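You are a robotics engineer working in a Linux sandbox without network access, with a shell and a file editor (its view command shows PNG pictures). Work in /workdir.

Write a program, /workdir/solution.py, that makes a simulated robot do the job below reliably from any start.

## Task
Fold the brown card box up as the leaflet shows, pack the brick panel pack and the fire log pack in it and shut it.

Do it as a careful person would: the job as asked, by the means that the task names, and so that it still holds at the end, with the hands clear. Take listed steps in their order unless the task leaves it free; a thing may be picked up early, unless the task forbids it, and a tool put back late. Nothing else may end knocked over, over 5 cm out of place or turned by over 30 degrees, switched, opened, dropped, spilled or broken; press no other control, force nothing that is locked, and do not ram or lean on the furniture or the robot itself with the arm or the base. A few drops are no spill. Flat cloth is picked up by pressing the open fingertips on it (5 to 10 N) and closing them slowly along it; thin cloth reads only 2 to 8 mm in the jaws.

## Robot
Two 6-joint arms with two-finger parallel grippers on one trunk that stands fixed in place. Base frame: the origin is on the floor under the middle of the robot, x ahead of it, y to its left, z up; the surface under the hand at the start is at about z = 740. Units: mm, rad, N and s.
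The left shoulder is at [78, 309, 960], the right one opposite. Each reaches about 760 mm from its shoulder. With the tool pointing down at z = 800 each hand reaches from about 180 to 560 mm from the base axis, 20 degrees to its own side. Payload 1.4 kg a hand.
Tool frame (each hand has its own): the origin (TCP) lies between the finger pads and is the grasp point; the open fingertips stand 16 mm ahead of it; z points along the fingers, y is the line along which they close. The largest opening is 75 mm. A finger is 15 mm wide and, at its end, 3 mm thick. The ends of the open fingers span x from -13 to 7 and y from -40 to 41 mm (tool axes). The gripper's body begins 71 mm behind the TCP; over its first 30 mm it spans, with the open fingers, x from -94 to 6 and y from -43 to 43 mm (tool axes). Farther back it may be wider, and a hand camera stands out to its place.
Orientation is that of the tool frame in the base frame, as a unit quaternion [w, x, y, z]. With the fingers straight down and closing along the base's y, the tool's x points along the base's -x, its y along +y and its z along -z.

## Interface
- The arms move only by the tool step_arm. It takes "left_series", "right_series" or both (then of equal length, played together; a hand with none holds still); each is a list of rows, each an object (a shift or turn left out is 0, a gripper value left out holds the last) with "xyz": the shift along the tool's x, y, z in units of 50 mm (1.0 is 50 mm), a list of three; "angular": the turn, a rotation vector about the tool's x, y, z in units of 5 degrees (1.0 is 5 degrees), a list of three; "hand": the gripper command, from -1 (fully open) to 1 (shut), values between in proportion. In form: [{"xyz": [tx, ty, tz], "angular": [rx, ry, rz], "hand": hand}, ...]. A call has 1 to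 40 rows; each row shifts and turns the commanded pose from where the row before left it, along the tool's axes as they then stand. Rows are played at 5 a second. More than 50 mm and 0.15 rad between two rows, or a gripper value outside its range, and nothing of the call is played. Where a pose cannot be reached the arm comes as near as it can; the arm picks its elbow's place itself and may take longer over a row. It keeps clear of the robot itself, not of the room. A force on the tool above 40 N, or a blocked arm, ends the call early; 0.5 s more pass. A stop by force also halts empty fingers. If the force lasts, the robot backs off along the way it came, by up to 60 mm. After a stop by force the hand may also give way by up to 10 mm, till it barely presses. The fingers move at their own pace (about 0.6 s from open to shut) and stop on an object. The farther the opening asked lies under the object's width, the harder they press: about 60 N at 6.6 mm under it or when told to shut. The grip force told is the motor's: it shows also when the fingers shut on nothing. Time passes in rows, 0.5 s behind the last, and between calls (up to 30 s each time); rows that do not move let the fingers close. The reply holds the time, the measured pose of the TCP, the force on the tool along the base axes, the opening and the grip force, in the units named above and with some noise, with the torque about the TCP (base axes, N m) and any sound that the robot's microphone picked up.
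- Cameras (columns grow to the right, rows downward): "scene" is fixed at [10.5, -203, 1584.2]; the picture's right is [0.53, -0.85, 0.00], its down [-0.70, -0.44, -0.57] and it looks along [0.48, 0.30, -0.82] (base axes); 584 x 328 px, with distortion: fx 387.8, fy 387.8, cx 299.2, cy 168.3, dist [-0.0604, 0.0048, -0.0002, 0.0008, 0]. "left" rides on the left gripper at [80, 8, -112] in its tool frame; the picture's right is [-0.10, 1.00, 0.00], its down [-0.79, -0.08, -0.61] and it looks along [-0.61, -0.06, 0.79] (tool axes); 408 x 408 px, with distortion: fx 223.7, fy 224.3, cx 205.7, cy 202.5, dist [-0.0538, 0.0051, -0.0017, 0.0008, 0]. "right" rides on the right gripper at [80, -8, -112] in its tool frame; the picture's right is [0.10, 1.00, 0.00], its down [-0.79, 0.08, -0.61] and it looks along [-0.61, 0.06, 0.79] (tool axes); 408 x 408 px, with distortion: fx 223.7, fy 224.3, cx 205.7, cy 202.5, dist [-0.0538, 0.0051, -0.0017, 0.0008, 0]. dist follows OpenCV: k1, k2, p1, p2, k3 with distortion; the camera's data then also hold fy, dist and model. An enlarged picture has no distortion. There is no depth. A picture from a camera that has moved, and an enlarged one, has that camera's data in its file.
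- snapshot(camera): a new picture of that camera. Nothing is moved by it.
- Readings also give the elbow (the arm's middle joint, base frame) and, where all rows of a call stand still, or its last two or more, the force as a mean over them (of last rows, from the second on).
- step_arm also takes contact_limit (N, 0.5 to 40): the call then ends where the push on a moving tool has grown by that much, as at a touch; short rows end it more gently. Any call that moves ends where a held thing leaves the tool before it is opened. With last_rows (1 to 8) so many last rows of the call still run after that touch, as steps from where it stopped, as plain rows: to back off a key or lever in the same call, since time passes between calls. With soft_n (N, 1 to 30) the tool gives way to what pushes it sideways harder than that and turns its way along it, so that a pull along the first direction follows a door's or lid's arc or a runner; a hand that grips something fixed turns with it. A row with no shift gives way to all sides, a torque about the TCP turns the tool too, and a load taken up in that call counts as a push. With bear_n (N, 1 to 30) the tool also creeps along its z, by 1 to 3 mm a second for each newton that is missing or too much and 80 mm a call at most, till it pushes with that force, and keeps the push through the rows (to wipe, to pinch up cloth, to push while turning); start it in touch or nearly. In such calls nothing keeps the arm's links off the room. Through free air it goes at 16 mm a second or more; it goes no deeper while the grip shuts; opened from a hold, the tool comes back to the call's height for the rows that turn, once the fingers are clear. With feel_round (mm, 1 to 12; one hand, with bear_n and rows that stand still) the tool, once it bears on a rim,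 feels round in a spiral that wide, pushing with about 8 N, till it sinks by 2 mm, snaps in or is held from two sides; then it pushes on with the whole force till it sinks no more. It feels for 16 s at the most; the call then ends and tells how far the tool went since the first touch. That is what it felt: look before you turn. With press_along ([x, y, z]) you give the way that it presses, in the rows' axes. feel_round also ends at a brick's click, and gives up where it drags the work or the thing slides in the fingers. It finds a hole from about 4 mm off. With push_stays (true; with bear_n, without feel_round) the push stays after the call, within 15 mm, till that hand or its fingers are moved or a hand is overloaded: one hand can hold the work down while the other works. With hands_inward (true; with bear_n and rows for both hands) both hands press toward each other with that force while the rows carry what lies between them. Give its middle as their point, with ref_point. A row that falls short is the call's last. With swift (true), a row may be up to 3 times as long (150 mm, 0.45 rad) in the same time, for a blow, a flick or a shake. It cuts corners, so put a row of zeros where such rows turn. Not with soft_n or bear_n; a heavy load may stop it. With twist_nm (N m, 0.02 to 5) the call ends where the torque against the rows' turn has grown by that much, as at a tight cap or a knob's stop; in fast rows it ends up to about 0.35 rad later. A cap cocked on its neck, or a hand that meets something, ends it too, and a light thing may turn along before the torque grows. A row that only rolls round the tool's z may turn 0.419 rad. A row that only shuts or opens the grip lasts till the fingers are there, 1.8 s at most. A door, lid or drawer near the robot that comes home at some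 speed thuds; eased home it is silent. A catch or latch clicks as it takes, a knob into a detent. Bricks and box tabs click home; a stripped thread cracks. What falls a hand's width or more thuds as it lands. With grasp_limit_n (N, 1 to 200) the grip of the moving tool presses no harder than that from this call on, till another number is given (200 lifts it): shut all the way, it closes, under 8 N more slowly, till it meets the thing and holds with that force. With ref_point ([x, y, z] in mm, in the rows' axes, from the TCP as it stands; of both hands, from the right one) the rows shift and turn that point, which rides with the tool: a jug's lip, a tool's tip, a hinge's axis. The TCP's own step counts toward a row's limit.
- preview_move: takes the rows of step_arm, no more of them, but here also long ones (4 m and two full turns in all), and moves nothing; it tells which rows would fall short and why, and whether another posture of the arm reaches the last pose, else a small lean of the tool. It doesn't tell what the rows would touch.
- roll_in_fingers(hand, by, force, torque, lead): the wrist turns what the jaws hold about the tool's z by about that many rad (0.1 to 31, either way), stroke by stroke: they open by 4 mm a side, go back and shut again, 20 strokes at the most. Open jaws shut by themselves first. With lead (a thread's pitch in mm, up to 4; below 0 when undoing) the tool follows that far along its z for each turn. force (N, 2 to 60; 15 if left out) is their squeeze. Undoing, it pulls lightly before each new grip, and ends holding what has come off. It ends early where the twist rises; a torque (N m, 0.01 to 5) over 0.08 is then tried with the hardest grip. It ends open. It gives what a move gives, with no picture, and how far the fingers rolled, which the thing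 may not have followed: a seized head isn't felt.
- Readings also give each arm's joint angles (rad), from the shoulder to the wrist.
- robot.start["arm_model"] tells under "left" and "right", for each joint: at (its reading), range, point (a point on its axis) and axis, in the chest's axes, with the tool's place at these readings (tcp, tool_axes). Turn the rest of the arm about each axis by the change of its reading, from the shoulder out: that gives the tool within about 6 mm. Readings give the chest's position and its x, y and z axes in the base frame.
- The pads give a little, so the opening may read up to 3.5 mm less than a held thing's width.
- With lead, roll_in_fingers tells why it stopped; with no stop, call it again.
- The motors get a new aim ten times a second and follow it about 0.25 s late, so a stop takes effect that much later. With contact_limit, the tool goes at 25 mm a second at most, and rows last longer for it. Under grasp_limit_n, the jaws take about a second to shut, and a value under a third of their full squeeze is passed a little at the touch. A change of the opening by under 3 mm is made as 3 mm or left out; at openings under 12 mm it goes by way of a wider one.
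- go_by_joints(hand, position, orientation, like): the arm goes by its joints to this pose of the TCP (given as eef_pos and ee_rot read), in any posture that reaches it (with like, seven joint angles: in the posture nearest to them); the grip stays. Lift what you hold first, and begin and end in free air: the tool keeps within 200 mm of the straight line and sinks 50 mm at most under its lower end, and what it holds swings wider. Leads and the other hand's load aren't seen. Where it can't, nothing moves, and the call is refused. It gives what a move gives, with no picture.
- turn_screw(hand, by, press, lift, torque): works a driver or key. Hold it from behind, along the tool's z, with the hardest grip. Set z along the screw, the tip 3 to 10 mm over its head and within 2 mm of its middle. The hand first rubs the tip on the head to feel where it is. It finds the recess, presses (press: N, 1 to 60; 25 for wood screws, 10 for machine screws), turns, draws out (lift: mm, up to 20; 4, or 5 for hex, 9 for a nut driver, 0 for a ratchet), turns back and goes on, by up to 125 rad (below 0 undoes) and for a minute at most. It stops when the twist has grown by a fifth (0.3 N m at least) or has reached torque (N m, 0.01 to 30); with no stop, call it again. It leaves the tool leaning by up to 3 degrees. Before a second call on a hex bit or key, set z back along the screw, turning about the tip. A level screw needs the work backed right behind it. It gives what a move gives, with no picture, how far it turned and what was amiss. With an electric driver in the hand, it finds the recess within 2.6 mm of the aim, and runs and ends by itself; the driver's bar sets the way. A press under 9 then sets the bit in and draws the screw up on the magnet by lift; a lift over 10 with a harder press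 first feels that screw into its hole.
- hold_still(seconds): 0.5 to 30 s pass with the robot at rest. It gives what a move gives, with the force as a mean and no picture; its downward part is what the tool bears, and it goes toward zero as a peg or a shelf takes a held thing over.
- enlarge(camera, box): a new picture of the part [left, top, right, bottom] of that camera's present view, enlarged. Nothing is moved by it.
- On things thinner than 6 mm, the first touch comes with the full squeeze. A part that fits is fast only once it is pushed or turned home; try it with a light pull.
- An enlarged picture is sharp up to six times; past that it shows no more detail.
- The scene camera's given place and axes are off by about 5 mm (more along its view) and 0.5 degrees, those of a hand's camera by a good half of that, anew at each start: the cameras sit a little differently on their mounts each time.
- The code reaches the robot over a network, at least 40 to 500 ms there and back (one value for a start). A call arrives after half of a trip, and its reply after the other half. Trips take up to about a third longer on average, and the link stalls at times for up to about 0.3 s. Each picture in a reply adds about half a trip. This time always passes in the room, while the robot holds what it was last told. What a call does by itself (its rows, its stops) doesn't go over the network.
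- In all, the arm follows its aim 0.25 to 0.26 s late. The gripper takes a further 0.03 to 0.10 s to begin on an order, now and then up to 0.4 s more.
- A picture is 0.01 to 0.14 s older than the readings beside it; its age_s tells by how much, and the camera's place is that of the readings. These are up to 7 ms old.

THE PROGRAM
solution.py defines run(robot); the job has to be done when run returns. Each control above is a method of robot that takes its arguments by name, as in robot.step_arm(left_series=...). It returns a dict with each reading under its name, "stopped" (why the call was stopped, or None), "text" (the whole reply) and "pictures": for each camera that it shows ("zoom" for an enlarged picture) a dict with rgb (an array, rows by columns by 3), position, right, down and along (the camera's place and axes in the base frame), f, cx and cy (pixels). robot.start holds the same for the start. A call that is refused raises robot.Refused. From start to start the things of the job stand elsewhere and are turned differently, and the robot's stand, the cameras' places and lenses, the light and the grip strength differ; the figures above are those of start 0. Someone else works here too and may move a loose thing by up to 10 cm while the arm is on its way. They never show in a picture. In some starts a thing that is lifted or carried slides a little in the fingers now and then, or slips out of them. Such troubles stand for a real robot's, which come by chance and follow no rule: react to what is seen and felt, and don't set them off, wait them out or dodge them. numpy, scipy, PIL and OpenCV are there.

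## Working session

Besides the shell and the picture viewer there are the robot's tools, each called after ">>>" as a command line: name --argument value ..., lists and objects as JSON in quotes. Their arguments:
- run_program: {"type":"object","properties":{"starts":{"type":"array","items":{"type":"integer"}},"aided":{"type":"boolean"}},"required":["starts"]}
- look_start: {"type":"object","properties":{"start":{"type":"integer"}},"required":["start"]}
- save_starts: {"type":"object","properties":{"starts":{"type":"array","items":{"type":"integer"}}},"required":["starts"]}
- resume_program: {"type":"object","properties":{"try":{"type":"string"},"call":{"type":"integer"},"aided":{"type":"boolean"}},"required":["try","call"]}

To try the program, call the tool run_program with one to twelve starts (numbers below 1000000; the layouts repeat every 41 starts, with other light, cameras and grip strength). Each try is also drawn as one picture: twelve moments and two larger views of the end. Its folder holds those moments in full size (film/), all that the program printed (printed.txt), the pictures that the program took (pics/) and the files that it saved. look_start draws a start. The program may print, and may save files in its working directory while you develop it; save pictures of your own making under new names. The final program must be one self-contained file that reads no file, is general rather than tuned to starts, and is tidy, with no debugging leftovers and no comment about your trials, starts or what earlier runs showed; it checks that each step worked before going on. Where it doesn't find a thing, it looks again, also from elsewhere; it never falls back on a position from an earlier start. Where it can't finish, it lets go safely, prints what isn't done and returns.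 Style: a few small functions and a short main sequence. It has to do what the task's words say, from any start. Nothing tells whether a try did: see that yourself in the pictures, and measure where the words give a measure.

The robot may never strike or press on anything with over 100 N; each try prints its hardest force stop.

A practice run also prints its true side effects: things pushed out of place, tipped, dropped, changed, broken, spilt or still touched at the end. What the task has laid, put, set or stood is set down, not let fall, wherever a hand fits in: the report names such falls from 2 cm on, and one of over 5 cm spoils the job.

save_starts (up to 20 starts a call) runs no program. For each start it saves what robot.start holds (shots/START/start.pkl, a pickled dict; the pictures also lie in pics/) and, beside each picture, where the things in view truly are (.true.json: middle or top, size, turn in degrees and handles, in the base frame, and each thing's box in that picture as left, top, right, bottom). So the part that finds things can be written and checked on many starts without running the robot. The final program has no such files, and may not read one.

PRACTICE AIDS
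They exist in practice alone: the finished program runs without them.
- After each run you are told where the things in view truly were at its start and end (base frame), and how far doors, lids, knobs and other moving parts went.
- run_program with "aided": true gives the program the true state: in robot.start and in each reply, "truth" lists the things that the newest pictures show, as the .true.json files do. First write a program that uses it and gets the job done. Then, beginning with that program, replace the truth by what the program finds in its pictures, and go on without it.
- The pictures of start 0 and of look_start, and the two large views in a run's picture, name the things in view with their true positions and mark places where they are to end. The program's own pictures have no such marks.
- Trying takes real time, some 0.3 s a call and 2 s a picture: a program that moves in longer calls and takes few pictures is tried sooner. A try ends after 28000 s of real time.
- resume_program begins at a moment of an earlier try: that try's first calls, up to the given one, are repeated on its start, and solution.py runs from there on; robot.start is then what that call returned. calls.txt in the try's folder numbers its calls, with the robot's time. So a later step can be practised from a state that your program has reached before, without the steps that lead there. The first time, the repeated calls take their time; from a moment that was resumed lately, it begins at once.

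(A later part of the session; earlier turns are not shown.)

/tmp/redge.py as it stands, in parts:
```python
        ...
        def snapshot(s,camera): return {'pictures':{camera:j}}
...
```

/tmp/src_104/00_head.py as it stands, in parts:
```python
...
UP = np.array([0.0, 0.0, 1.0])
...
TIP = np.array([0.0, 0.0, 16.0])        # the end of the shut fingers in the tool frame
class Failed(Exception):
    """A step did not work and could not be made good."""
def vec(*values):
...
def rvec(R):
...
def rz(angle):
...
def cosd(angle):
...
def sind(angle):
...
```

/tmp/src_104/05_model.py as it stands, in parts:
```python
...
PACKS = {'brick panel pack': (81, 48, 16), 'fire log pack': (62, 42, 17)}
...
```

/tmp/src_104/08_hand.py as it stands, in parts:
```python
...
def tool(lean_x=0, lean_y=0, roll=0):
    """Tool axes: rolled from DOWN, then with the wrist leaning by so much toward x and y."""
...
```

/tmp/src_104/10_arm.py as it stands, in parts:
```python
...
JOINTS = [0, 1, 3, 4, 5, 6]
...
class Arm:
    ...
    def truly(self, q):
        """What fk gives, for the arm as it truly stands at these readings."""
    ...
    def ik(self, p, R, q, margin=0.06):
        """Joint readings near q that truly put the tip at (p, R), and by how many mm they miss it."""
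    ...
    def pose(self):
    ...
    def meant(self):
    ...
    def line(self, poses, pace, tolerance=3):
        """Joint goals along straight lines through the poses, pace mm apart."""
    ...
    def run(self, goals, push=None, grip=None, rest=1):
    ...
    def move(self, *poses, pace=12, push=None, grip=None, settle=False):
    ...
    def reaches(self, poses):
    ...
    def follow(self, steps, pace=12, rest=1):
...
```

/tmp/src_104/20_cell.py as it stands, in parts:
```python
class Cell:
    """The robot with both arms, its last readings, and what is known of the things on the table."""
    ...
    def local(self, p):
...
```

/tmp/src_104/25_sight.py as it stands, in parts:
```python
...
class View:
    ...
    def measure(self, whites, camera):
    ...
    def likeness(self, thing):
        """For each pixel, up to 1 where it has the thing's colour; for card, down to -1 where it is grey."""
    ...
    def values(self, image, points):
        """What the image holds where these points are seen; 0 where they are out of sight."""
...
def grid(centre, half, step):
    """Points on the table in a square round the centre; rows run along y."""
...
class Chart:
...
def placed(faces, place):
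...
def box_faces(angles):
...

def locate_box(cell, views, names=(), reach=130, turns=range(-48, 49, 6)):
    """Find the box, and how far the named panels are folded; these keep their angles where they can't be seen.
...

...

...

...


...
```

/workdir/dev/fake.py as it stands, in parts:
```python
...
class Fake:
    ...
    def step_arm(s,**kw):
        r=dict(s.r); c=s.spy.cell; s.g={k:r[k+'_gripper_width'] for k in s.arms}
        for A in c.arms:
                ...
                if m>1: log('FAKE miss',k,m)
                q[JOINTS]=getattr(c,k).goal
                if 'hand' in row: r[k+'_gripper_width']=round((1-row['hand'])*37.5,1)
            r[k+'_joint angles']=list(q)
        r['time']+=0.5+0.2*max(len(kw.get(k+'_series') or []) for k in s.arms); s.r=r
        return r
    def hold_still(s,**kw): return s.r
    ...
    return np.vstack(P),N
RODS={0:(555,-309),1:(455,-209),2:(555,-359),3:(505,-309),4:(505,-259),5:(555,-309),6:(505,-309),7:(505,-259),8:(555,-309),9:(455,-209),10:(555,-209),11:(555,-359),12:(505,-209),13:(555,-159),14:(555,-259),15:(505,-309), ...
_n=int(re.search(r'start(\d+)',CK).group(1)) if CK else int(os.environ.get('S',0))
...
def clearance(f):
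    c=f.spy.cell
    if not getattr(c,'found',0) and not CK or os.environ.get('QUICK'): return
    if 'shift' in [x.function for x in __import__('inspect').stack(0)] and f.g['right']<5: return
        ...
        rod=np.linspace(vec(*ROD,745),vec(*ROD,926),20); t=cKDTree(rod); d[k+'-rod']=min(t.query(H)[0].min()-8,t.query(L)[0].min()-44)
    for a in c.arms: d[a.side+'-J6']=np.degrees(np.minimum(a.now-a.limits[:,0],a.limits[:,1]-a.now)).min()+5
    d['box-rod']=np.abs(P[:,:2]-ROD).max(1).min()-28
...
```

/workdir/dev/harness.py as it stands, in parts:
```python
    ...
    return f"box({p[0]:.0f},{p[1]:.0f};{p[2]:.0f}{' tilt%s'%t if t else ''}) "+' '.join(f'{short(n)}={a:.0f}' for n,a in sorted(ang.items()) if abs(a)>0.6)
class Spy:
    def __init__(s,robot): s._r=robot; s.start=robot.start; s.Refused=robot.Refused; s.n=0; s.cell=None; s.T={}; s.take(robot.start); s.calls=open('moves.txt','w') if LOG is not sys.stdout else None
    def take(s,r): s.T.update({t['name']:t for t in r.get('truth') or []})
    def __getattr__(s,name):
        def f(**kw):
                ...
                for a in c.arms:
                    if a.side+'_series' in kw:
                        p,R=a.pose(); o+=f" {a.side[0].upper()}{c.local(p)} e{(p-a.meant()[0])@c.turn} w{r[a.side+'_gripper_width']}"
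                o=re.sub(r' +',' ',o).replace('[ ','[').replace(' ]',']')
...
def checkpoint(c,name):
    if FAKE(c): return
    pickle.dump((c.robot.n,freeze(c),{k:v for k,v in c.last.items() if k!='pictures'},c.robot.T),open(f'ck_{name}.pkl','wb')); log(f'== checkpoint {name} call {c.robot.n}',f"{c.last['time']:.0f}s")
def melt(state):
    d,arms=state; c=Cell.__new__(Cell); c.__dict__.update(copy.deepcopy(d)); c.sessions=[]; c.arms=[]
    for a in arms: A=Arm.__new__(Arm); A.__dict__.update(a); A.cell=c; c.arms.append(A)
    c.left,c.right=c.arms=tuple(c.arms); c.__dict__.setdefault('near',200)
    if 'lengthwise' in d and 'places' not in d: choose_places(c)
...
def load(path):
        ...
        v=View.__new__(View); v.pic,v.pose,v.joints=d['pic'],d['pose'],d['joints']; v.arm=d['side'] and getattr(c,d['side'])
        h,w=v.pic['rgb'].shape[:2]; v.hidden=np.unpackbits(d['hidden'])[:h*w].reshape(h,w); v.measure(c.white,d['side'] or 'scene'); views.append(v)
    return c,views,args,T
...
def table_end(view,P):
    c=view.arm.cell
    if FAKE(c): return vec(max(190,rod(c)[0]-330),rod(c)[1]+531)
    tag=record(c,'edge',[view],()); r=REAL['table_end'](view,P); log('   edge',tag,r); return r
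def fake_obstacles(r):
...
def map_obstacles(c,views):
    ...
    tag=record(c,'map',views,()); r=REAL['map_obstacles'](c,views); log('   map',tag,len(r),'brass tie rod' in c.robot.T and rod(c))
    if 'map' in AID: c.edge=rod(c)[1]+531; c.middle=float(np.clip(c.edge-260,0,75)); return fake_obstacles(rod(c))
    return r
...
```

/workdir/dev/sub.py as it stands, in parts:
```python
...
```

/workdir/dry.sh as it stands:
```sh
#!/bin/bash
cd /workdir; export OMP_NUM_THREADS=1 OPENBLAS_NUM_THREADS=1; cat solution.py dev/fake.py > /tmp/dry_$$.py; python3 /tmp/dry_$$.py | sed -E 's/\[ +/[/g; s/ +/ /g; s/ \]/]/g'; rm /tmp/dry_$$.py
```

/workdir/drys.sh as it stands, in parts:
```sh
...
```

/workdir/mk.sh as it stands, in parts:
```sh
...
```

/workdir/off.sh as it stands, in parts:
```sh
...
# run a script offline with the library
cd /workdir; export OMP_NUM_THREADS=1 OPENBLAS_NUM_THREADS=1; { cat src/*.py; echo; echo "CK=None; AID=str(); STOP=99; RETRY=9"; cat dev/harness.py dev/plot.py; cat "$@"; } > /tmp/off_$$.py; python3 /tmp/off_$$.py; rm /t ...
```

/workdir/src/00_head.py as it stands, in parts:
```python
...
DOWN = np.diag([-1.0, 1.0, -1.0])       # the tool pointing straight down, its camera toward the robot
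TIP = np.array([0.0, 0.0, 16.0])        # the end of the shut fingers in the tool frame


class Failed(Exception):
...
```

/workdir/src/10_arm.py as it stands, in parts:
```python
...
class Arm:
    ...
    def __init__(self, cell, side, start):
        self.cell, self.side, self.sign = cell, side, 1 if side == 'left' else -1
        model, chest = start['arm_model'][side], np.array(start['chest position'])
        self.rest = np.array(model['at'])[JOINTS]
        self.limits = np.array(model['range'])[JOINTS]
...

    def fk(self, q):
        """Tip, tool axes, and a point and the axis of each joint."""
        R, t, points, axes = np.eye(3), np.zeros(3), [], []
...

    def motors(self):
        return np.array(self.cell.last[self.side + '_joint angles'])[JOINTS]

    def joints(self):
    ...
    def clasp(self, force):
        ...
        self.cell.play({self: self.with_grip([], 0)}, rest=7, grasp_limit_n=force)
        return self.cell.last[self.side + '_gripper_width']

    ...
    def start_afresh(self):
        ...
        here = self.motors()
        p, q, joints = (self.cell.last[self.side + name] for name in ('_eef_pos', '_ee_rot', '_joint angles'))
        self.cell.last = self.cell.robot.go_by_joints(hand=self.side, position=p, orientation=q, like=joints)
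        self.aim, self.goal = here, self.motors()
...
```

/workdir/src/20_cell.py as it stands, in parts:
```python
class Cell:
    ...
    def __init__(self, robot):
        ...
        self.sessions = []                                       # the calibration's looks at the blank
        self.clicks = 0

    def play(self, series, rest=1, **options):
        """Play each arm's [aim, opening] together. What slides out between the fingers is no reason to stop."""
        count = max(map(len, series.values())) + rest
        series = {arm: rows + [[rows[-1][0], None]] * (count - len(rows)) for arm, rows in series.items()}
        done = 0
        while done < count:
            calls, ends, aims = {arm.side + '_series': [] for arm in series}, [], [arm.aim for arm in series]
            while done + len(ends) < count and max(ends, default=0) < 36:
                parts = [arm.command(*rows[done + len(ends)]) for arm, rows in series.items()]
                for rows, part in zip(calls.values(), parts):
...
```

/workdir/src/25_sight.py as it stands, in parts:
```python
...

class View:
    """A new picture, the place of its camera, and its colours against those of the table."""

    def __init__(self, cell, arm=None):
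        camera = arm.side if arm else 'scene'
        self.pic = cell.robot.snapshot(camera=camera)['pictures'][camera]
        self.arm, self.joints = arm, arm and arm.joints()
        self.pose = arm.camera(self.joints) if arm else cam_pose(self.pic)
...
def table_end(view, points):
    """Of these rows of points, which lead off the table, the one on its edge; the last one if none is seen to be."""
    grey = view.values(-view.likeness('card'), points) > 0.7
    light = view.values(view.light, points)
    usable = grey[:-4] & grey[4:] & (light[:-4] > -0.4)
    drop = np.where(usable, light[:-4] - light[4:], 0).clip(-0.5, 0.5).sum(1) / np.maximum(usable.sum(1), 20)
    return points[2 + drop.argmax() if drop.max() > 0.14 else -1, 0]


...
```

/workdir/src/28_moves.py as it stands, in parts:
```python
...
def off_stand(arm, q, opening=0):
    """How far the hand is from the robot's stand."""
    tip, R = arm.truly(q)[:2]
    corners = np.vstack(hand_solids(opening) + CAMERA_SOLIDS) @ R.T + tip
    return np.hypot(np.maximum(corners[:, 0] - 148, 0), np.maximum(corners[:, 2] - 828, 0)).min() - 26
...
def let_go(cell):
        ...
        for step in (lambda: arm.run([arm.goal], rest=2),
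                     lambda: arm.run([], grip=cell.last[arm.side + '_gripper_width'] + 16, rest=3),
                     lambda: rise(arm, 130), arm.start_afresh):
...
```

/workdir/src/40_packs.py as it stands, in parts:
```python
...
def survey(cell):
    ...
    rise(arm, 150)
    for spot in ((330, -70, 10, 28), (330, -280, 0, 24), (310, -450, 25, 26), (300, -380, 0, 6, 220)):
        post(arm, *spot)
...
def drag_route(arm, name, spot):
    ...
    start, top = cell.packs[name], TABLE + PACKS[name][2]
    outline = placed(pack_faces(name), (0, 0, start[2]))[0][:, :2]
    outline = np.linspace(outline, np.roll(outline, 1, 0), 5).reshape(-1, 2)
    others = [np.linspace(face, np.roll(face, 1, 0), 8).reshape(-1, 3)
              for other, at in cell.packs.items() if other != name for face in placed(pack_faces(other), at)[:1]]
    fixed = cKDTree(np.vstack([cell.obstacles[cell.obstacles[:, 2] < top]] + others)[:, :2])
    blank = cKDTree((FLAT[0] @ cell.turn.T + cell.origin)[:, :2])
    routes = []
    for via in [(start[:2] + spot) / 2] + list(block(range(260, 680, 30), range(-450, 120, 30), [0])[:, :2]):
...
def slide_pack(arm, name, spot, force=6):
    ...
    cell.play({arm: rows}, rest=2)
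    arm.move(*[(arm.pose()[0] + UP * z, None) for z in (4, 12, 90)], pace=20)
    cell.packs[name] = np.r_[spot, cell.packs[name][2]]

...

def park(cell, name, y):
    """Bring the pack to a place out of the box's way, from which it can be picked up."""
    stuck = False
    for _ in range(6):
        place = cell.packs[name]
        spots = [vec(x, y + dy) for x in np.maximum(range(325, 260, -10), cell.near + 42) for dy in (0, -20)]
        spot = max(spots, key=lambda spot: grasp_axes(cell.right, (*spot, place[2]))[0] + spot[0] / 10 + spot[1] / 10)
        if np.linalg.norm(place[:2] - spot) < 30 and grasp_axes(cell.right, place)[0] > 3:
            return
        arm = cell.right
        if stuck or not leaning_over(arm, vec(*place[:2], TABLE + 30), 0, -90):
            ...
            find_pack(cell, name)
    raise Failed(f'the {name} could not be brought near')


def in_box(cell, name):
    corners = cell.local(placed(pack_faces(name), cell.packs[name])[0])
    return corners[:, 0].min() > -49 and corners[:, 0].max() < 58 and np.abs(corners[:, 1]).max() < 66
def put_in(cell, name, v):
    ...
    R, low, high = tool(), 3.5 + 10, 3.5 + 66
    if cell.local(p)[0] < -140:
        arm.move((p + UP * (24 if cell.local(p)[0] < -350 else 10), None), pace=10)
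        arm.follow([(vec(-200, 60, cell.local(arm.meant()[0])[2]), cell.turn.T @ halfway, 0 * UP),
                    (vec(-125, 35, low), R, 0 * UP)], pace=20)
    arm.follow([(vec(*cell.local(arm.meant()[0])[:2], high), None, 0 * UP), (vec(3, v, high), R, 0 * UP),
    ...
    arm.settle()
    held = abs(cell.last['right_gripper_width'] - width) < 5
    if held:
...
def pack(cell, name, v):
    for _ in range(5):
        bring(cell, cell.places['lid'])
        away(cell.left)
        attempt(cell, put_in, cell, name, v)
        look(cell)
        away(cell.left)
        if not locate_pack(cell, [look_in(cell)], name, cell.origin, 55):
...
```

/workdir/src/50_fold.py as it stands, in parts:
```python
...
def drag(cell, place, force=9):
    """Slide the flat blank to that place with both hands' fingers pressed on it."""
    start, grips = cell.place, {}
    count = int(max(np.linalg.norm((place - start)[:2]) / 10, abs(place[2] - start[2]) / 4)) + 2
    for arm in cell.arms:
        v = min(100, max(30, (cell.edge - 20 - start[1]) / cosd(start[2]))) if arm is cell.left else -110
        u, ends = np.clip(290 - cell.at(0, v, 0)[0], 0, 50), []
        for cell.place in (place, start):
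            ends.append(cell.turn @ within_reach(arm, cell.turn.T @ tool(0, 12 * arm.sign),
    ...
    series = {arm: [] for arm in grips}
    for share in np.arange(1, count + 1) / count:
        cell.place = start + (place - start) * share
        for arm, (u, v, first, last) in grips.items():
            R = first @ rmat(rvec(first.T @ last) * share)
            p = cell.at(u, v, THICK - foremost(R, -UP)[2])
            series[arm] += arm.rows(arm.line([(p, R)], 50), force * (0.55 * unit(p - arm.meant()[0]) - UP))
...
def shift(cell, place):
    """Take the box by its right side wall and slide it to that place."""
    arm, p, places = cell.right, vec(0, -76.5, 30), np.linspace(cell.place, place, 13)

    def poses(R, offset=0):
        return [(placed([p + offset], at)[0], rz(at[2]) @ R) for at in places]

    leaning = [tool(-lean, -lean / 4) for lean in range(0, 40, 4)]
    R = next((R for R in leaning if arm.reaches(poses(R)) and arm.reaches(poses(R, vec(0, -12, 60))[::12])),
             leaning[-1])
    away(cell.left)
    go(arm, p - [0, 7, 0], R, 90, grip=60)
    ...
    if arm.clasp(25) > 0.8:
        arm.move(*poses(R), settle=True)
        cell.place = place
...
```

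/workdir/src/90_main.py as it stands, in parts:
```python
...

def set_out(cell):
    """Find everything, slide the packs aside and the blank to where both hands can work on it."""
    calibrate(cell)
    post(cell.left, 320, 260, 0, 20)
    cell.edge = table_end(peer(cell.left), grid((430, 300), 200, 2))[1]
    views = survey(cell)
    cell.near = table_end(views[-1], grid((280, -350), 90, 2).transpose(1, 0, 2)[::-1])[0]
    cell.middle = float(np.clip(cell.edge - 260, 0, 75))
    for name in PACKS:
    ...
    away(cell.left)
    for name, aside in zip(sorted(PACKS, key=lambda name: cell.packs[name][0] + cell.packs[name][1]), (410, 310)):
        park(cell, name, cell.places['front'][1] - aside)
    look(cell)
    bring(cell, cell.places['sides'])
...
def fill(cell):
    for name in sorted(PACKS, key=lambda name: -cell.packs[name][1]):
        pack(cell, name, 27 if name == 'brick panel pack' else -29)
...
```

```bash
cd /workdir; cat > /tmp/ed1.py <<'PY'
exec(open('dev/sub.py').read())
import glob
def where(old):
    fs=[f for f in glob.glob('src/*.py') if old in open(f).read()]
    assert len(fs)==1,(old,fs); return fs[0]
def ed(old,new): sub(where(old),old,new)
ed('''TIP = np.array([0.0, 0.0, 16.0])        # the end of the shut fingers in the tool frame
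''','''TIP = np.array([0.0, 0.0, 16.0])        # the end of the shut fingers in the tool frame
MIRROR = np.array([1.0, -1.0, 1.0])
''')
ed('''        self.cell, self.side, self.sign = cell, side, 1 if side == 'left' else -1
''','''        self.cell, self.side, self.sign = cell, side, 1 if side == 'left' else -1
        self.name = side                                # what the robot calls it, mirrored or not
''')
ed('''    def fk(self, q):
''','''    def mirror(self):
        self.side, self.sign = 'right' if self.sign > 0 else 'left', -self.sign
        self.points, self.axes, self.rest_tip = self.points * MIRROR, -self.axes * MIRROR, self.rest_tip * MIRROR
        self.rest_R = MIRROR[:, None] * self.rest_R * MIRROR
        self.mount = self.given_mount = (self.mount[0] * MIRROR, MIRROR[:, None] * self.mount[1] * [-1, 1, 1])

    def fk(self, q):
''')
ed('''    def motors(self):
        return np.array(self.cell.last[self.side + '_joint angles'])[JOINTS]
''','''    def reading(self, what):
        return self.cell.last[f'{self.name}_{what}']

    def motors(self):
        return np.array(self.reading('joint angles'))[JOINTS]
''')
ed('''        for share in np.arange(1, count + 1) / count:
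            p1, R1 = self.fk(start + (aim - start) * share)[:2]
            rows.append({'xyz': list(R0.T @ (p1 - R1 @ TIP - p0 + R0 @ TIP) / 50),
                         'angular': list(np.degrees(rvec(R0.T @ R1)) / 5)})
''','''        shift, turn = (MIRROR, -MIRROR) if self.cell.mirrored else (1, 1)
        for share in np.arange(1, count + 1) / count:
            p1, R1 = self.fk(start + (aim - start) * share)[:2]
            rows.append({'xyz': list(shift * (R0.T @ (p1 - R1 @ TIP - p0 + R0 @ TIP)) / 50),
                         'angular': list(turn * np.degrees(rvec(R0.T @ R1)) / 5)})
''')
ed("return self.cell.last[self.side + '_gripper_width']","return self.reading('gripper_width')")
ed('''        p, q, joints = (self.cell.last[self.side + name] for name in ('_eef_pos', '_ee_rot', '_joint angles'))
        self.cell.last = self.cell.robot.go_by_joints(hand=self.side,''','''        p, q, joints = map(self.reading, ('eef_pos', 'ee_rot', 'joint angles'))
        self.cell.last = self.cell.robot.go_by_joints(hand=self.name,''')
ed("{arm.side + '_series': [] for arm in series}","{arm.name + '_series': [] for arm in series}")
ed("grip=cell.last[arm.side + '_gripper_width'] + 16","grip=arm.reading('gripper_width') + 16")
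ed("abs(cell.last['right_gripper_width'] - width)","abs(arm.reading('gripper_width') - width)")
ed('''        self.clicks = 0

''','''        self.clicks = 0
        self.mirrored = False

    def mirror(self):
        """From now on, see and do everything as in a mirror: y, left and right are changed over."""
        self.left, self.right = self.arms = self.arms[::-1]
        self.mirrored = True
        for arm in self.arms:
            arm.mirror()

''')
ed('''class View:
''','''def mirror_image(pic):
    return {**pic, **{name: MIRROR * pic[name] for name in ('position', 'down', 'along')},
            'right': -MIRROR * pic['right'], 'rgb': pic['rgb'][:, ::-1], 'cx': pic['rgb'].shape[1] - 1 - pic['cx'],
            'dist': vec(1, 1, 1, -1) * pic.get('dist', np.zeros(4))[:4]}


class View:
''')
ed('''        camera = arm.side if arm else 'scene'
        self.pic = cell.robot.snapshot(camera=camera)['pictures'][camera]
''','''        camera = arm.name if arm else 'scene'
        self.pic = cell.robot.snapshot(camera=camera)['pictures'][camera]
        if cell.mirrored:
            self.pic = mirror_image(self.pic)
''')
ed('''    """Of these rows of points, which lead off the table, the one on its edge; the last one if none is seen to be."""
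    grey = view.values(-view.likeness('card'), points) > 0.7
    light = view.values(view.light, points)
    usable = grey[:-4] & grey[4:] & (light[:-4] > -0.4)
    drop = np.where(usable, light[:-4] - light[4:], 0).clip(-0.5, 0.5).sum(1) / np.maximum(usable.sum(1), 20)
    return points[2 + drop.argmax() if drop.max() > 0.14 else -1, 0]
''','''    """Of these rows of points, which lead off the table, the one on its edge: the first where it gets darker
    nearly all along. The last one if there is none."""
    grey = view.values(-view.likeness('card'), points) > 0.7
    light = view.values(view.light, points)
    usable = grey[:-8] & grey[8:] & (light[:-8] > -0.4)
    drop = vec(*[np.percentile(d[use], 25) if use.sum() >= 20 else 0 for d, use in zip(light[:-8] - light[8:], usable)])
    rows = np.flatnonzero(drop > max(0.06, drop.max() / 2))
    return points[4 + int(np.median(rows[rows < rows[0] + 12])) if len(rows) else -1, 0]
''')
ed('''    """How far the hand is from the robot's stand."""
    tip, R = arm.truly(q)[:2]
''','''    """How far the hand is from the robot's stand, as the robot itself reckons it."""
    tip, R = arm.fk(q)[:2]
''')
PY
python3 /tmp/ed1.py
sed -i "s/if a.side+'_series' in kw/if a.name+'_series' in kw/; s/w{r\[a.side+'_gripper_width'\]}/w{r[a.name+'_gripper_width']}/" dev/harness.py
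python3 - <<'PY'
exec(open('/workdir/dev/sub.py').read())
H='/workdir/dev/harness.py'
sub(H,'''    def take(s,r): s.T.update({t['name']:t for t in r.get('truth') or []})''','''    def take(s,r): s.T.update({t['name']:t for t in map(flip_truth if s.cell and s.cell.mirrored else dict,r.get('truth') or [])})''')
sub(H,'''class Spy:''','''def flip_truth(t):
    t=dict(t); t['name']=re.sub('left|right',lambda m:'right' if m[0]=='left' else 'left',t['name'])
    if 'centre' in t: t['centre']=[t['centre'][0],-t['centre'][1],t['centre'][2]]
    if 'yaw' in t: t['yaw']=(-t['yaw']-180*(t['name']=='brown card box')+180)%360-180
    return t
_mirror=Cell.mirror
def mirror_(c): _mirror(c); c.robot.T={t['name']:t for t in map(flip_truth,c.robot.T.values())}; log('   MIRRORED')
Cell.mirror=mirror_
class Spy:''')
sub(H,"c.left,c.right=c.arms=tuple(c.arms); c.__dict__.setdefault('near',200)","c.left,c.right=c.arms=tuple(c.arms); c.__dict__.setdefault('near',200); c.__dict__.setdefault('mirrored',False)\n    for a in c.arms: a.__dict__.setdefault('name',a.side)")
sub(H,"v.measure(c.white,d['side'] or 'scene')","v.measure(c.white,v.arm.name if v.arm else 'scene')")
PY
cat > /tmp/t1.py <<'PY'
import glob
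out=[]
for d in sorted(glob.glob('/workdir/runs/10[01]_start*')):
    fs=sorted(glob.glob(d+'/v*_edge.pkl')); old=re.findall(r'edge v\d+ \[\s*(\S+)\s+(\S+)',open(d+'/log.txt').read())
    c,(v,),_,T=load(fs[0]); a=REAL['table_end'](v,grid((430,300),200,2))[1]
    c,(v,),_,T=load(fs[1]); b=REAL['table_end'](v,grid((280,-350),90,2).transpose(1,0,2)[::-1])[0]; b2=REAL['table_end'](v,grid((280,-300),90,2).transpose(1,0,2)[::-1])[0]
    out.append(f"{d.split('start')[1]}: edge {old[0][1]}>{a:.0f} near {old[1][0]}>{b:.0f},{b2:.0f}")
log('\n'.join('   '.join(out[i:i+3]) for i in range(0,len(out),3)))
st=pickle.load(open('/workdir/shots/35/start.pkl','rb'))
class R0: start=st
c=Cell(R0); _mirror(c)
for x,y in ((500,-145),(520,-145),(560,-145),(590,-145),(610,-145),(590,-170)):
    log(x,y,[int(grasp_axes(c.right,(x,y,h))[0]) for h in range(0,180,15)])
PY
./off.sh /tmp/t1.py
```

```text
1: edge 324.>324 near 190.>190,190   14: edge 270.>272 near 234.>240,240   19: edge 322.>318 near 190.>190,190
4: edge 266.>268 near 190.>190,190   6: edge 228.>228 near 190.>190,190   9: edge 324.>322 near 190.>190,190
41: edge 230.>228 near 230.>230,230   42: edge 324.>324 near 190.>190,190   46: edge 220.>220 near 232.>232,232
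50: edge 322.>322 near 190.>190,190   52: edge 168.>168 near 238.>240,240   54: edge 368.>368 near 226.>224,222
57: edge 370.>370 near 190.>190,190   58: edge 174.>174 near 280.>280,284Traceback (most recent call last):
  File "<stdin>", line 3, in <module>
  File "<string>", line 2, in sub
FileNotFoundError: [Errno 2] No such file or directory: '/workdir//workdir/dev/harness.py'
Traceback (most recent call last):
  File "/tmp/off_25070.py", line 1777, in <module>
    c=Cell(R0); _mirror(c)
                ^^^^^^^
NameError: name '_mirror' is not defined. Did you mean: 'mirrored'?
```

```bash
cd /workdir; python3 - <<'PY'
exec(open('/workdir/dev/sub.py').read())
H='dev/harness.py'
sub(H,'''    def take(s,r): s.T.update({t['name']:t for t in r.get('truth') or []})''','''    def take(s,r): s.T.update({t['name']:t for t in map(flip_truth if s.cell and s.cell.mirrored else dict,r.get('truth') or [])})''')
sub(H,'''class Spy:''','''def flip_truth(t):
    t=dict(t); t['name']=re.sub('left|right',lambda m:'right' if m[0]=='left' else 'left',t['name'])
    if 'centre' in t: t['centre']=[t['centre'][0],-t['centre'][1],t['centre'][2]]
    if 'yaw' in t: t['yaw']=(-t['yaw']-180*(t['name']=='brown card box')+180)%360-180
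    return t
_mirror=Cell.mirror
def mirror_(c): _mirror(c); c.robot.T={t['name']:t for t in map(flip_truth,c.robot.T.values())}; log('   MIRRORED')
Cell.mirror=mirror_
class Spy:''')
sub(H,"c.left,c.right=c.arms=tuple(c.arms); c.__dict__.setdefault('near',200)","c.left,c.right=c.arms=tuple(c.arms); c.__dict__.setdefault('near',200); c.__dict__.setdefault('mirrored',False)\n    for a in c.arms: a.__dict__.setdefault('name',a.side)")
sub(H,"v.measure(c.white,d['side'] or 'scene')","v.measure(c.white,v.arm.name if v.arm else 'scene')")
PY
cat > /tmp/t1.py <<'PY'
st=pickle.load(open('/workdir/shots/35/start.pkl','rb'))
class R0: start=st
c=Cell(R0); _mirror(c)
for x,y in ((480,-145),(500,-145),(520,-145),(560,-145),(590,-145),(610,-145),(590,-170)):
    log(x,y,[int(grasp_axes(c.right,(x,y,h))[0]) for h in range(0,180,15)])
PY
./off.sh /tmp/t1.py; cat runs/10[01]_start*/log.txt | grep -c "lies out of reach"
```

```text
480 -145 [30, 29, 29, 28, 28, 27, 27, 27, 28, 28, 29, 29]
500 -145 [30, -99, -99, 28, 28, 27, 27, 27, 28, 28, 29, 29]
520 -145 [-99, -99, -99, -99, -99, -99, 27, 27, 28, 28, -99, -99]
560 -145 [-99, -99, -99, -99, -99, -99, -99, -99, -99, -99, -99, -99]
590 -145 [-99, -99, -99, -99, -99, -99, -99, -99, -99, -99, -99, -99]
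610 -145 [-99, -99, -99, -99, -99, -99, -99, -99, -99, -99, -99, -99]
590 -170 [-99, -99, -99, -99, -99, -99, -99, -99, -99, -99, -99, -99]
0
```

```bash
cd /workdir; head -7 /tmp/ed1.py > dev/ed.py; sed -i '$d' dev/ed.py; cat dev/ed.py | tail -2; cat > /tmp/ed2.py <<'PY'
exec(open('dev/ed.py').read())
ed('''    arm, p, places = cell.right, vec(0, -76.5, 30), np.linspace(cell.place, place, 13)

    def poses(R, offset=0):
        return [(placed([p + offset], at)[0], rz(at[2]) @ R) for at in places]

    leaning = [tool(-lean, -lean / 4) for lean in range(0, 40, 4)]
    R = next((R for R in leaning if arm.reaches(poses(R)) and arm.reaches(poses(R, vec(0, -12, 60))[::12])),
             leaning[-1])
''','''    arm, places = cell.right, np.linspace(cell.place, place, 13)

    def poses(p, R):
        return [(placed([p], at)[0], rz(at[2]) @ R) for at in places]

    def merit(grip):
        way, above = poses(*grip), poses(grip[0] + [0, -12, 60], grip[1])[::12]
        if not (arm.reaches(above) and arm.reaches(way)):
            return -99
        return min(14, *(off_stand(arm, arm.ik(*pose, arm.rest)[0]) for pose in way[::4]))

    p, R = max(((vec(u, -76.5, 30), tool(-lean, -lean / 4)) for u in (0, 12, 24, 36) for lean in range(0, 40, 4)),
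               key=merit)
''')
ed("        arm.move(*poses(R), settle=True)","        arm.move(*poses(p, R), settle=True)")
ed('''    """Slide the flat blank to that place with both hands' fingers pressed on it."""
    start, grips = cell.place, {}
    count = int(max(np.linalg.norm((place - start)[:2]) / 10, abs(place[2] - start[2]) / 4)) + 2
    for arm in cell.arms:
        v = min(100, max(30, (cell.edge - 20 - start[1]) / cosd(start[2]))) if arm is cell.left else -110
        u, ends = np.clip(290 - cell.at(0, v, 0)[0], 0, 50), []
''','''    """Slide the flat blank toward that place, by 50 degrees at most, with both hands' fingers pressed on it."""
    start, grips = cell.place, {}
    place = start + (place - start) / (1 + abs(place[2] - start[2]) // 50)
    count = int(max(np.linalg.norm((place - start)[:2]) / 10, abs(place[2] - start[2]) / 4)) + 2
    for arm in cell.arms:
        turn = start[2] - place[2]
        v = min(100, max(30, (cell.edge - 20 - start[1]) / cosd(turn))) if arm is cell.left else -110
        (u, v, _), ends = rz(-place[2]) @ vec(np.clip(290 - start[0] + v * sind(turn), 0, 50), v, 0), []
''')
ed('''def locate_box(''','''def rims(faces, count):
    """So many points on each edge of the faces."""
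    return np.vstack([np.linspace(face, np.roll(face, 1, 0), count).reshape(-1, 3) for face in faces])


def locate_box(''')
ed('''    outline = placed(pack_faces(name), (0, 0, start[2]))[0][:, :2]
    outline = np.linspace(outline, np.roll(outline, 1, 0), 5).reshape(-1, 2)
    others = [np.linspace(face, np.roll(face, 1, 0), 8).reshape(-1, 3)
              for other, at in cell.packs.items() if other != name for face in placed(pack_faces(other), at)[:1]]
    fixed = cKDTree(np.vstack([cell.obstacles[cell.obstacles[:, 2] < top]] + others)[:, :2])
    blank = cKDTree((FLAT[0] @ cell.turn.T + cell.origin)[:, :2])
''','''    outline = rims(placed(pack_faces(name), (0, 0, start[2]))[:1], 5)[:, :2]
    others = [rims(placed(pack_faces(other), at)[:1], 8) for other, at in cell.packs.items() if other != name]
    box = rims(placed(box_faces(cell.angles), cell.place), 30)
    fixed = np.vstack([cell.obstacles[cell.obstacles[:, 2] < top], box[box[:, 2] > top], *others])
    fixed, blank = cKDTree(fixed[:, :2]), cKDTree(box[:, :2])
''')
ed('''def park(cell, name, y):
    """Bring the pack to a place out of the box's way, from which it can be picked up."""
    stuck = False
    for _ in range(6):
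        place = cell.packs[name]
        spots = [vec(x, y + dy) for x in np.maximum(range(325, 260, -10), cell.near + 42) for dy in (0, -20)]
        spot = max(spots, key=lambda spot: grasp_axes(cell.right, (*spot, place[2]))[0] + spot[0] / 10 + spot[1] / 10)
        if np.linalg.norm(place[:2] - spot) < 30 and grasp_axes(cell.right, place)[0] > 3:
            return
''','''def near_spots(cell, *ys):
    return [vec(x, y) for x in np.maximum(range(325, 260, -10), cell.near + 42) for y in ys]


def park(cell, name, spots):
    """Slide the pack to the one of these spots from which it can best be picked up."""
    stuck = False
    for _ in range(6):
        place = cell.packs[name]
        spot = max(spots, key=lambda spot: grasp_axes(cell.right, (*spot, place[2]))[0] + spot[0] / 10 + spot[1] / 10)
        if np.linalg.norm(place[:2] - spot) < 25:
            return
''')
ed("raise Failed(f'the {name} could not be brought near')","raise Failed(f'the {name} could not be slid to its place')")
ed('''    if cell.local(p)[0] < -140:
        arm.move((p + UP * (24 if cell.local(p)[0] < -350 else 10), None), pace=10)
        arm.follow([(vec(-200, 60, cell.local(arm.meant()[0])[2]), cell.turn.T @ halfway, 0 * UP),
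''','''    if (u := cell.local(p)[0]) < -125:
        arm.move((p + UP * (24 if u < -350 else 10), None), pace=10)
        arm.follow([(vec(max(u, -200), 60, cell.local(arm.meant()[0])[2]), cell.turn.T @ halfway, 0 * UP),
''')
ed('''        bring(cell, cell.places['lid'])
        away(cell.left)
        attempt(cell, put_in''','''        bring(cell, cell.places['lid'])
        if grasp_axes(cell.right, cell.packs[name])[0] < 3 and distance(cell, name) > 110:
            park(cell, name, near_spots(cell, cell.origin[1] - 160))
        away(cell.left)
        attempt(cell, put_in''')
ed('''def in_box(cell, name):
''','''def distance(cell, name):
    return np.linalg.norm(cell.packs[name][:2] - cell.origin[:2])


def in_box(cell, name):
''')
ed("key=lambda name: -cell.packs[name][1]):","key=lambda name: distance(cell, name)):")
ed("((330, -70, 10, 28), (330, -280, 0, 24), (310, -450, 25, 26), (300, -380, 0, 6, 220))","((330, -70, 10, 28), (330, -280, 0, 24), (300, -450, 25, 28, 300), (295, -300, 0, 6, 220))")
ed('''def set_out(cell):
    """Find everything, slide the packs aside and the blank to where both hands can work on it."""
    calibrate(cell)
    post(cell.left, 320, 260, 0, 20)
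    cell.edge = table_end(peer(cell.left), grid((430, 300), 200, 2))[1]
    views = survey(cell)
    cell.near = table_end(views[-1], grid((280, -350), 90, 2).transpose(1, 0, 2)[::-1])[0]
''','''def waiting_spots(cell):
    """For each pack, where it may wait out of the box's way: to the right of the box or, at the table's short end,
    where there is no room for that, beyond it."""
    if cell.mirrored:
        return [[vec(x, cell.middle - 215)] for x in (520, 615)]
    return [near_spots(cell, y, y - 20) for y in cell.places['front'][1] - vec(410, 310)]


def side_edge(arm):
    """How far the table reaches to that arm's side; 500 if no end is seen."""
    post(arm, 320, 260 * arm.sign, 0, 20)
    return abs(table_end(peer(arm), grid((430, 300), 200, 2) * [1, arm.sign, 1])[1])


def set_out(cell):
    """Find everything, slide the packs aside and the blank to where both hands can work on it."""
    if side_edge(cell.right) < 480:
        print('The table ends on the right, so the job is done mirrored: left and right are changed over from here on.')
        cell.mirror()
    calibrate(cell)
    cell.edge = side_edge(cell.left)
    views = survey(cell)
    cell.near = table_end(views[-1], grid((280, -300), 90, 2).transpose(1, 0, 2)[::-1])[0]
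''')
ed('''    for name, aside in zip(sorted(PACKS, key=lambda name: cell.packs[name][0] + cell.packs[name][1]), (410, 310)):
        park(cell, name, cell.places['front'][1] - aside)
''','''    for name, spots in zip(sorted(PACKS, key=lambda name: cell.packs[name][:2].sum()), waiting_spots(cell)):
        park(cell, name, spots)
''')
PY
python3 /tmp/ed2.py
cat > /tmp/t1.py <<'PY'
st=pickle.load(open('/workdir/shots/32/start.pkl','rb'))
class R0: start=st
c=Cell(R0)
class Stop(Exception): pass
def away(a): pass
def go(arm,p,R,*a,**k):
    m=sys._getframe(1).f_locals['merit']((p+[0,7,0],R)); OUT.append(f"u{p[0]:.0f} l{np.degrees(np.arccos(-R[2,2])):.0f} m{m:.0f}"); raise Stop
for a,b in [((x,y,0),t) for x,y in ((296,112),(310,98),(310,40),(296,0)) for t in [[(372,30,90),(352,30,90),(330,30,90),(372,-70,90),(372,-120,90)]]]+[((390,75,0),[(372,30,90),(330,30,90)]),((372,30,90),[(310,100,0),(310,70,0)]),((330,-70,90),[(310,0,0)])]:
    OUT=[]; t0=time.process_time()
    for t in b:
        c.place=vec(*a)
        try: shift.__closure__[0].cell_contents(c,vec(*t))
        except Stop: pass
    log(a,OUT,round((time.process_time()-t0)/len(b),1))
PY
./off.sh /tmp/t1.py
```

```text
    assert len(fs)==1,(old,fs); return fs[0]
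def ed(old,new): sub(where(old),old,new)
(296, 112, 0) ['u36 l29 m7', 'u12 l12 m14', 'u0 l4 m14', 'u0 l0 m14', 'u0 l0 m14'] 0.5
(310, 98, 0) ['u24 l25 m14', 'u0 l12 m14', 'u0 l4 m14', 'u0 l0 m14', 'u0 l0 m14'] 0.5
(310, 40, 0) ['u24 l25 m14', 'u0 l12 m14', 'u0 l4 m14', 'u0 l0 m14', 'u0 l0 m14'] 0.5
(296, 0, 0) ['u36 l29 m6', 'u12 l12 m14', 'u0 l4 m14', 'u0 l0 m14', 'u0 l0 m14'] 0.5
(390, 75, 0) ['u0 l16 m14', 'u0 l4 m14'] 0.4
(372, 30, 90) ['u24 l25 m14', 'u24 l25 m14'] 0.3
(330, -70, 90) ['u0 l0 m14'] 0.6
```

```bash
cd /workdir; python3 - <<'PY'
exec(open('dev/ed.py').read())
ed("return min(14, *(off_stand","return min(10, *(off_stand")
ed('''    p, R = max(((vec(u, -76.5, 30), tool(-lean, -lean / 4)) for u in (0, 12, 24, 36) for lean in range(0, 40, 4)),
               key=merit)
''','''    grips = [(vec(u, -76.5, 30), tool(-lean, -min(lean / 4, 5))) for u in range(0, 41, 8) for lean in range(0, 40, 2)]
    p, R = max(grips, key=merit)
''')
sub('dev/harness.py',"    if FAKE(c): return vec(max(190,rod(c)[0]-330),rod(c)[1]+531)\n",
"""    if FAKE(c):
        end=rod(c)[0]>700
        if P[-1,0,1]<-450: return vec(0,-330 if end else -500)
        return vec(240,330) if end else vec(max(190,rod(c)[0]-330),rod(c)[1]+531)
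""")
sub('dev/harness.py',"if 'map' in AID: c.edge=rod(c)[1]+531;","if 'map' in AID and not c.mirrored: c.edge=rod(c)[1]+531;")
F='dev/fake.py'
sub(F,"19:(455,-209)}","19:(455,-209),25:(455,-159),32:(505,-158),35:(770,0)}")
sub(F,"s.g={k:r[k+'_gripper_width'] for k in s.arms}","s.g={A.side:r[A.name+'_gripper_width'] for A in c.arms}")
sub(F,"q[JOINTS]=getattr(c,k).goal","q[JOINTS]=next(A for A in c.arms if A.name==k).goal")
sub(F,"            r[k+'_joint angles']=list(q)\n","            r[k+'_joint angles']=list(q)\n            if rows and np.abs(s.aim[k]-next(A for A in c.arms if A.name==k).aim).max()>0.02: log('!! FAKE aim differs',k)\n")
sub(F,"    for a in c.arms: d[a.side+'-J6']","""    if _n==35:
        m=MIRROR if c.mirrored else 1; lf=cKDTree((np.array([(x,193*(h-.5),265*h) for x in range(-210,211,6) for h in np.linspace(0,1,55)])@rz(9).T+vec(556,333,740))*m)
        for k,(H,loc,L) in B.items(): d[k+'-leaflet rod']=min(lf.query(H)[0].min(),lf.query(L)[0].min()-36)
        d['box-leaflet rod']=lf.query(P)[0].min()
    for a in c.arms: d[a.side+'-J6']""")
sub(F,"if not getattr(c,'found',0) and not CK or","if not getattr(c,'found',0) and not CK and _n!=35 or")
PY
./off.sh /tmp/t1.py; RETRY=99 ./mk.sh "box pack map" 99; time ./drys.sh 35 32; tail -qn1 /tmp/dry_35.txt /tmp/dry_32.txt
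```

```text
(296, 112, 0) ['u32 l25 m10', 'u0 l10 m10', 'u0 l4 m10', 'u0 l0 m10', 'u0 l0 m10'] 1.5
(310, 98, 0) ['u8 l19 m10', 'u0 l10 m10', 'u0 l4 m10', 'u0 l0 m10', 'u0 l0 m10'] 1.5
(310, 40, 0) ['u8 l19 m10', 'u0 l10 m10', 'u0 l4 m10', 'u0 l0 m10', 'u0 l0 m10'] 1.5
(296, 0, 0) ['u32 l25 m10', 'u0 l10 m10', 'u0 l4 m10', 'u0 l0 m10', 'u0 l0 m10'] 1.4
(390, 75, 0) ['u0 l16 m10', 'u0 l4 m10'] 1.2
(372, 30, 90) ['u8 l19 m10', 'u8 l19 m10'] 1.0
(330, -70, 90) ['u0 l0 m10'] 1.7
-- 35
!! The table ends on the right, so the job is done mirrored: left and right are changed over from here on.
!! FAKE aim differs left
 > calibrate {'box-rod': 16} (array([357.2, 168.7, 935.2]), ['run', 'travel', 'post', 'side_edge', 'set_out'])
 > survey {'right-leaflet rod': 4} (array([303.2, -352.8, 986.7]), ['run', 'travel', 'post', 'survey', 'g'])
!! the right arm cannot reach [525. -138. 848.]
!! FAKE aim differs right
!! the right arm cannot reach [525. -139. 848.]
 > slide_pack fire log pack {'hands': -2, } (array([310., -180., 1025.]), ['run', 'move', 'slide_pack', 'g', 'attempt'])
Failed: the fire log pack could not be slid to its place
-- 32
!! FAKE aim differs right
 > slide_pack fire log pack {'right-rod': 23} (array([639.2, -49.6, 940.3]), ['run', 'travel', 'come_down', 'slide_pack', 'g'])
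 > fold_side right {'right-rod': 16} (array([390. , -63.3, 747.9]), ['run', 'move', 'go', 'fold_flap', 'fold_side'])
 > lift left side {'right-right side': 6}
 > fold_side left {'right-right side': 6}
 > fold_ear left back {'right-right side': 6, 'right-right front ear': 9}
 > fold_ear right back {'right-right front ear': 9, 'left-left front ear': 9}
!! FAKE aim differs left
 > fold_ear right front {'left-left front ear': 9}
 > lift left wing {'right-right wing': 6}
 > fold_wing left {'right-right wing': 6}
 > shift {'right-right wing': 6}

 > DONE {}
real	2m0.236s
user	3m22.046s
sys	0m0.429s
```

```bash
cd /workdir; python3 - <<'PY'
exec(open('dev/ed.py').read())
ed("((330, -70, 10, 28), (330, -280, 0, 24), (300, -450, 25, 28, 300), (295, -300, 0, 6, 220))","((300, -450, 25, 28, 305), (330, -280, 0, 24), (330, -70, 10, 28), (295, -285, 0, 6, 220))")
ed("    arm.move(*[(arm.pose()[0] + UP * z, None) for z in (4, 12, 90)], pace=20)\n","    arm.run(arm.line([(arm.pose()[0] + UP * z, None) for z in (4, 12, 90)], 20, tolerance=np.inf))\n")
sub('dev/fake.py',"if rows and np.abs(s.aim[k]-next(A for A in c.arms if A.name==k).aim).max()>0.02: log('!! FAKE aim differs',k)","if rows and (e:=np.abs(s.aim[k]-next(A for A in c.arms if A.name==k).aim).max())>0.08: log('!! FAKE aim differs',k,round(e,2))")
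PY
RETRY=99 ./mk.sh "box pack map" 99; ./drys.sh 35 25 >/dev/null; for s in 35 25; do echo -- $s; grep 'rod\|hands\|guard\|^!!\|Failed\|DONE' /tmp/dry_$s.txt | cut -c1-210 | uniq; done
```

```text
-- 35
!! The table ends on the right, so the job is done mirrored: left and right are changed over from here on.
 > calibrate {'right-J6': 8, 'box-rod': 16} (array([357.2, 168.7, 935.2]), ['run', 'travel', 'post', 'side_edge', 'set_out'])
 > survey {'right-leaflet rod': 22} (array([322. , -355.2, 1029.5]), ['run', 'travel', 'post', 'survey', 'g'])
!! FAKE aim differs left 0.08
!! FAKE aim differs left 0.1
!! FAKE aim differs left 0.12
!! FAKE aim differs left 0.08
!! FAKE aim differs left 0.09
!! FAKE aim differs left 0.1
!! FAKE aim differs left 0.12
 > roll_front {'left-right back ear': 8, 'right-leaflet rod': 24} (array([360., -155., 748.]), ['follow', 'raise_front', 'roll_front', 'g', 'fold_front'])
!! FAKE aim differs left 0.12
!! FAKE aim differs left 0.11
!! FAKE aim differs left 0.1
!! FAKE aim differs left 0.14
!! FAKE aim differs left 0.09
!! FAKE aim differs left 0.1
!! FAKE aim differs left 0.09
!! FAKE aim differs left 0.11
!! FAKE aim differs left 0.12
!! FAKE aim differs left 0.13
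!! FAKE aim differs left 0.11
!! FAKE aim differs left 0.14
!! FAKE aim differs left 0.15
!! FAKE aim differs left 0.1
!! FAKE aim differs left 0.09
!! FAKE aim differs left 0.11
!! FAKE aim differs left 0.1
!! FAKE aim differs left 0.12
!! FAKE aim differs left 0.13
!! FAKE aim differs left 0.14
!! FAKE aim differs left 0.15
!! FAKE aim differs left 0.12
!! FAKE aim differs left 0.15
!! FAKE aim differs left 0.09
!! FAKE aim differs left 0.11
!! FAKE aim differs left 0.09
!! FAKE aim differs left 0.12
!! FAKE aim differs left 0.09
!! FAKE aim differs left 0.14
!! FAKE aim differs left 0.1
!! FAKE aim differs left 0.16
!! FAKE aim differs left 0.1
!! FAKE aim differs left 0.14
!! FAKE aim differs left 0.2
!! FAKE aim differs left 0.21
!! FAKE aim differs left 0.1
!! FAKE aim differs left 0.17
!! FAKE aim differs left 0.12
!! FAKE aim differs left 0.2
!! FAKE aim differs left 0.11
!! FAKE aim differs left 0.14
!! FAKE aim differs left 0.22
!! FAKE aim differs left 0.19
!! FAKE aim differs left 0.09
!! FAKE aim differs left 0.11
!! FAKE aim differs left 0.14
!! FAKE aim differs left 0.22
!! FAKE aim differs left 0.11
!! FAKE aim differs left 0.17
!! FAKE aim differs left 0.3
!! FAKE aim differs left 0.28
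!! FAKE aim differs left 0.17
!! FAKE aim differs left 0.16
!! FAKE aim differs left 0.08
!! FAKE aim differs left 0.09
!! FAKE aim differs left 0.12
!! FAKE aim differs left 0.11
!! FAKE aim differs left 0.08
!! FAKE aim differs left 0.09
!! FAKE aim differs left 0.08
!! FAKE aim differs left 0.1
!! FAKE aim differs left 0.14
!! FAKE aim differs left 0.12
!! FAKE aim differs left 0.17
!! FAKE aim differs left 0.08
!! FAKE aim differs left 0.09
!! FAKE aim differs left 0.08
!! FAKE aim differs left 0.12
!! FAKE aim differs left 0.09
!! FAKE aim differs left 0.08
!! FAKE aim differs left 0.11
!! FAKE aim differs left 0.13
 > DONE {}
-- 25
 > slide_pack fire log pack {'right-rod': 21} (array([368.5, -111.4, 758.7]), ['slide_pack', 'g', 'attempt', 'park', 'set_out'])
!! FAKE aim differs right 0.08
 > fold_side right {'right-rod': 3} (array([390. , -63.3, 747.9]), ['run', 'move', 'go', 'fold_flap', 'fold_side'])
 > shift {'box-rod': 24} (array([310., 325., 1025.]), ['run', 'shift', 'g', 'attempt', 'bring'])
 > lift front {'box-rod': 24, 'left-right back ear': 5} (array([312.4, 305.2, 1025.]), ['run', 'travel', 'post', 'overview', 'look'])
 > lift_front {'left-right back ear': 5, 'box-rod': 24} (array([298. , 36. , 744.5]), ['run', 'rise', 'lift_front', 'g', 'attempt'])
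 > roll_front {'left-right back ear': 5, 'box-rod': 24} (array([298. , 36. , 744.5]), ['run', 'travel', 'post', 'overview', 'look'])
!! FAKE aim differs right 0.11
!! FAKE aim differs right 0.09
!! FAKE aim differs right 0.1
!! FAKE aim differs right 0.08
!! FAKE aim differs right 0.11
!! FAKE aim differs right 0.08
!! FAKE aim differs right 0.09
!! FAKE aim differs right 0.1
!! FAKE aim differs right 0.11
!! FAKE aim differs right 0.12
!! FAKE aim differs right 0.13
!! FAKE aim differs right 0.1
!! FAKE aim differs right 0.12
!! FAKE aim differs right 0.1
!! FAKE aim differs right 0.13
!! FAKE aim differs right 0.09
!! FAKE aim differs right 0.15
!! FAKE aim differs right 0.12
!! FAKE aim differs right 0.17
!! FAKE aim differs right 0.15
!! FAKE aim differs right 0.1
!! FAKE aim differs right 0.17
!! FAKE aim differs right 0.08
!! FAKE aim differs right 0.1
!! FAKE aim differs right 0.14
!! FAKE aim differs right 0.09
!! FAKE aim differs right 0.14
!! FAKE aim differs right 0.21
!! FAKE aim differs right 0.1
 > put_in brick panel pack {'right-rod': 21, 'right-J6': 8} (array([432.7, -138.4, 952.8]), ['run', 'travel', 'come_down', 'put_in', 'g'])
!! FAKE aim differs right 0.11
!! FAKE aim differs right 0.09
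!! FAKE aim differs right 0.15
!! FAKE aim differs right 0.1
!! FAKE aim differs right 0.08
 > shut_lid {'left-tuck': 0, 'right-rod': 6, 'left-right wing': 7} (array([361.8, -89. , 869.9]), ['run', 'travel', 'post', 'away', 'shut_lid'])
!! FAKE aim differs right 0.1
 > DONE {}
```

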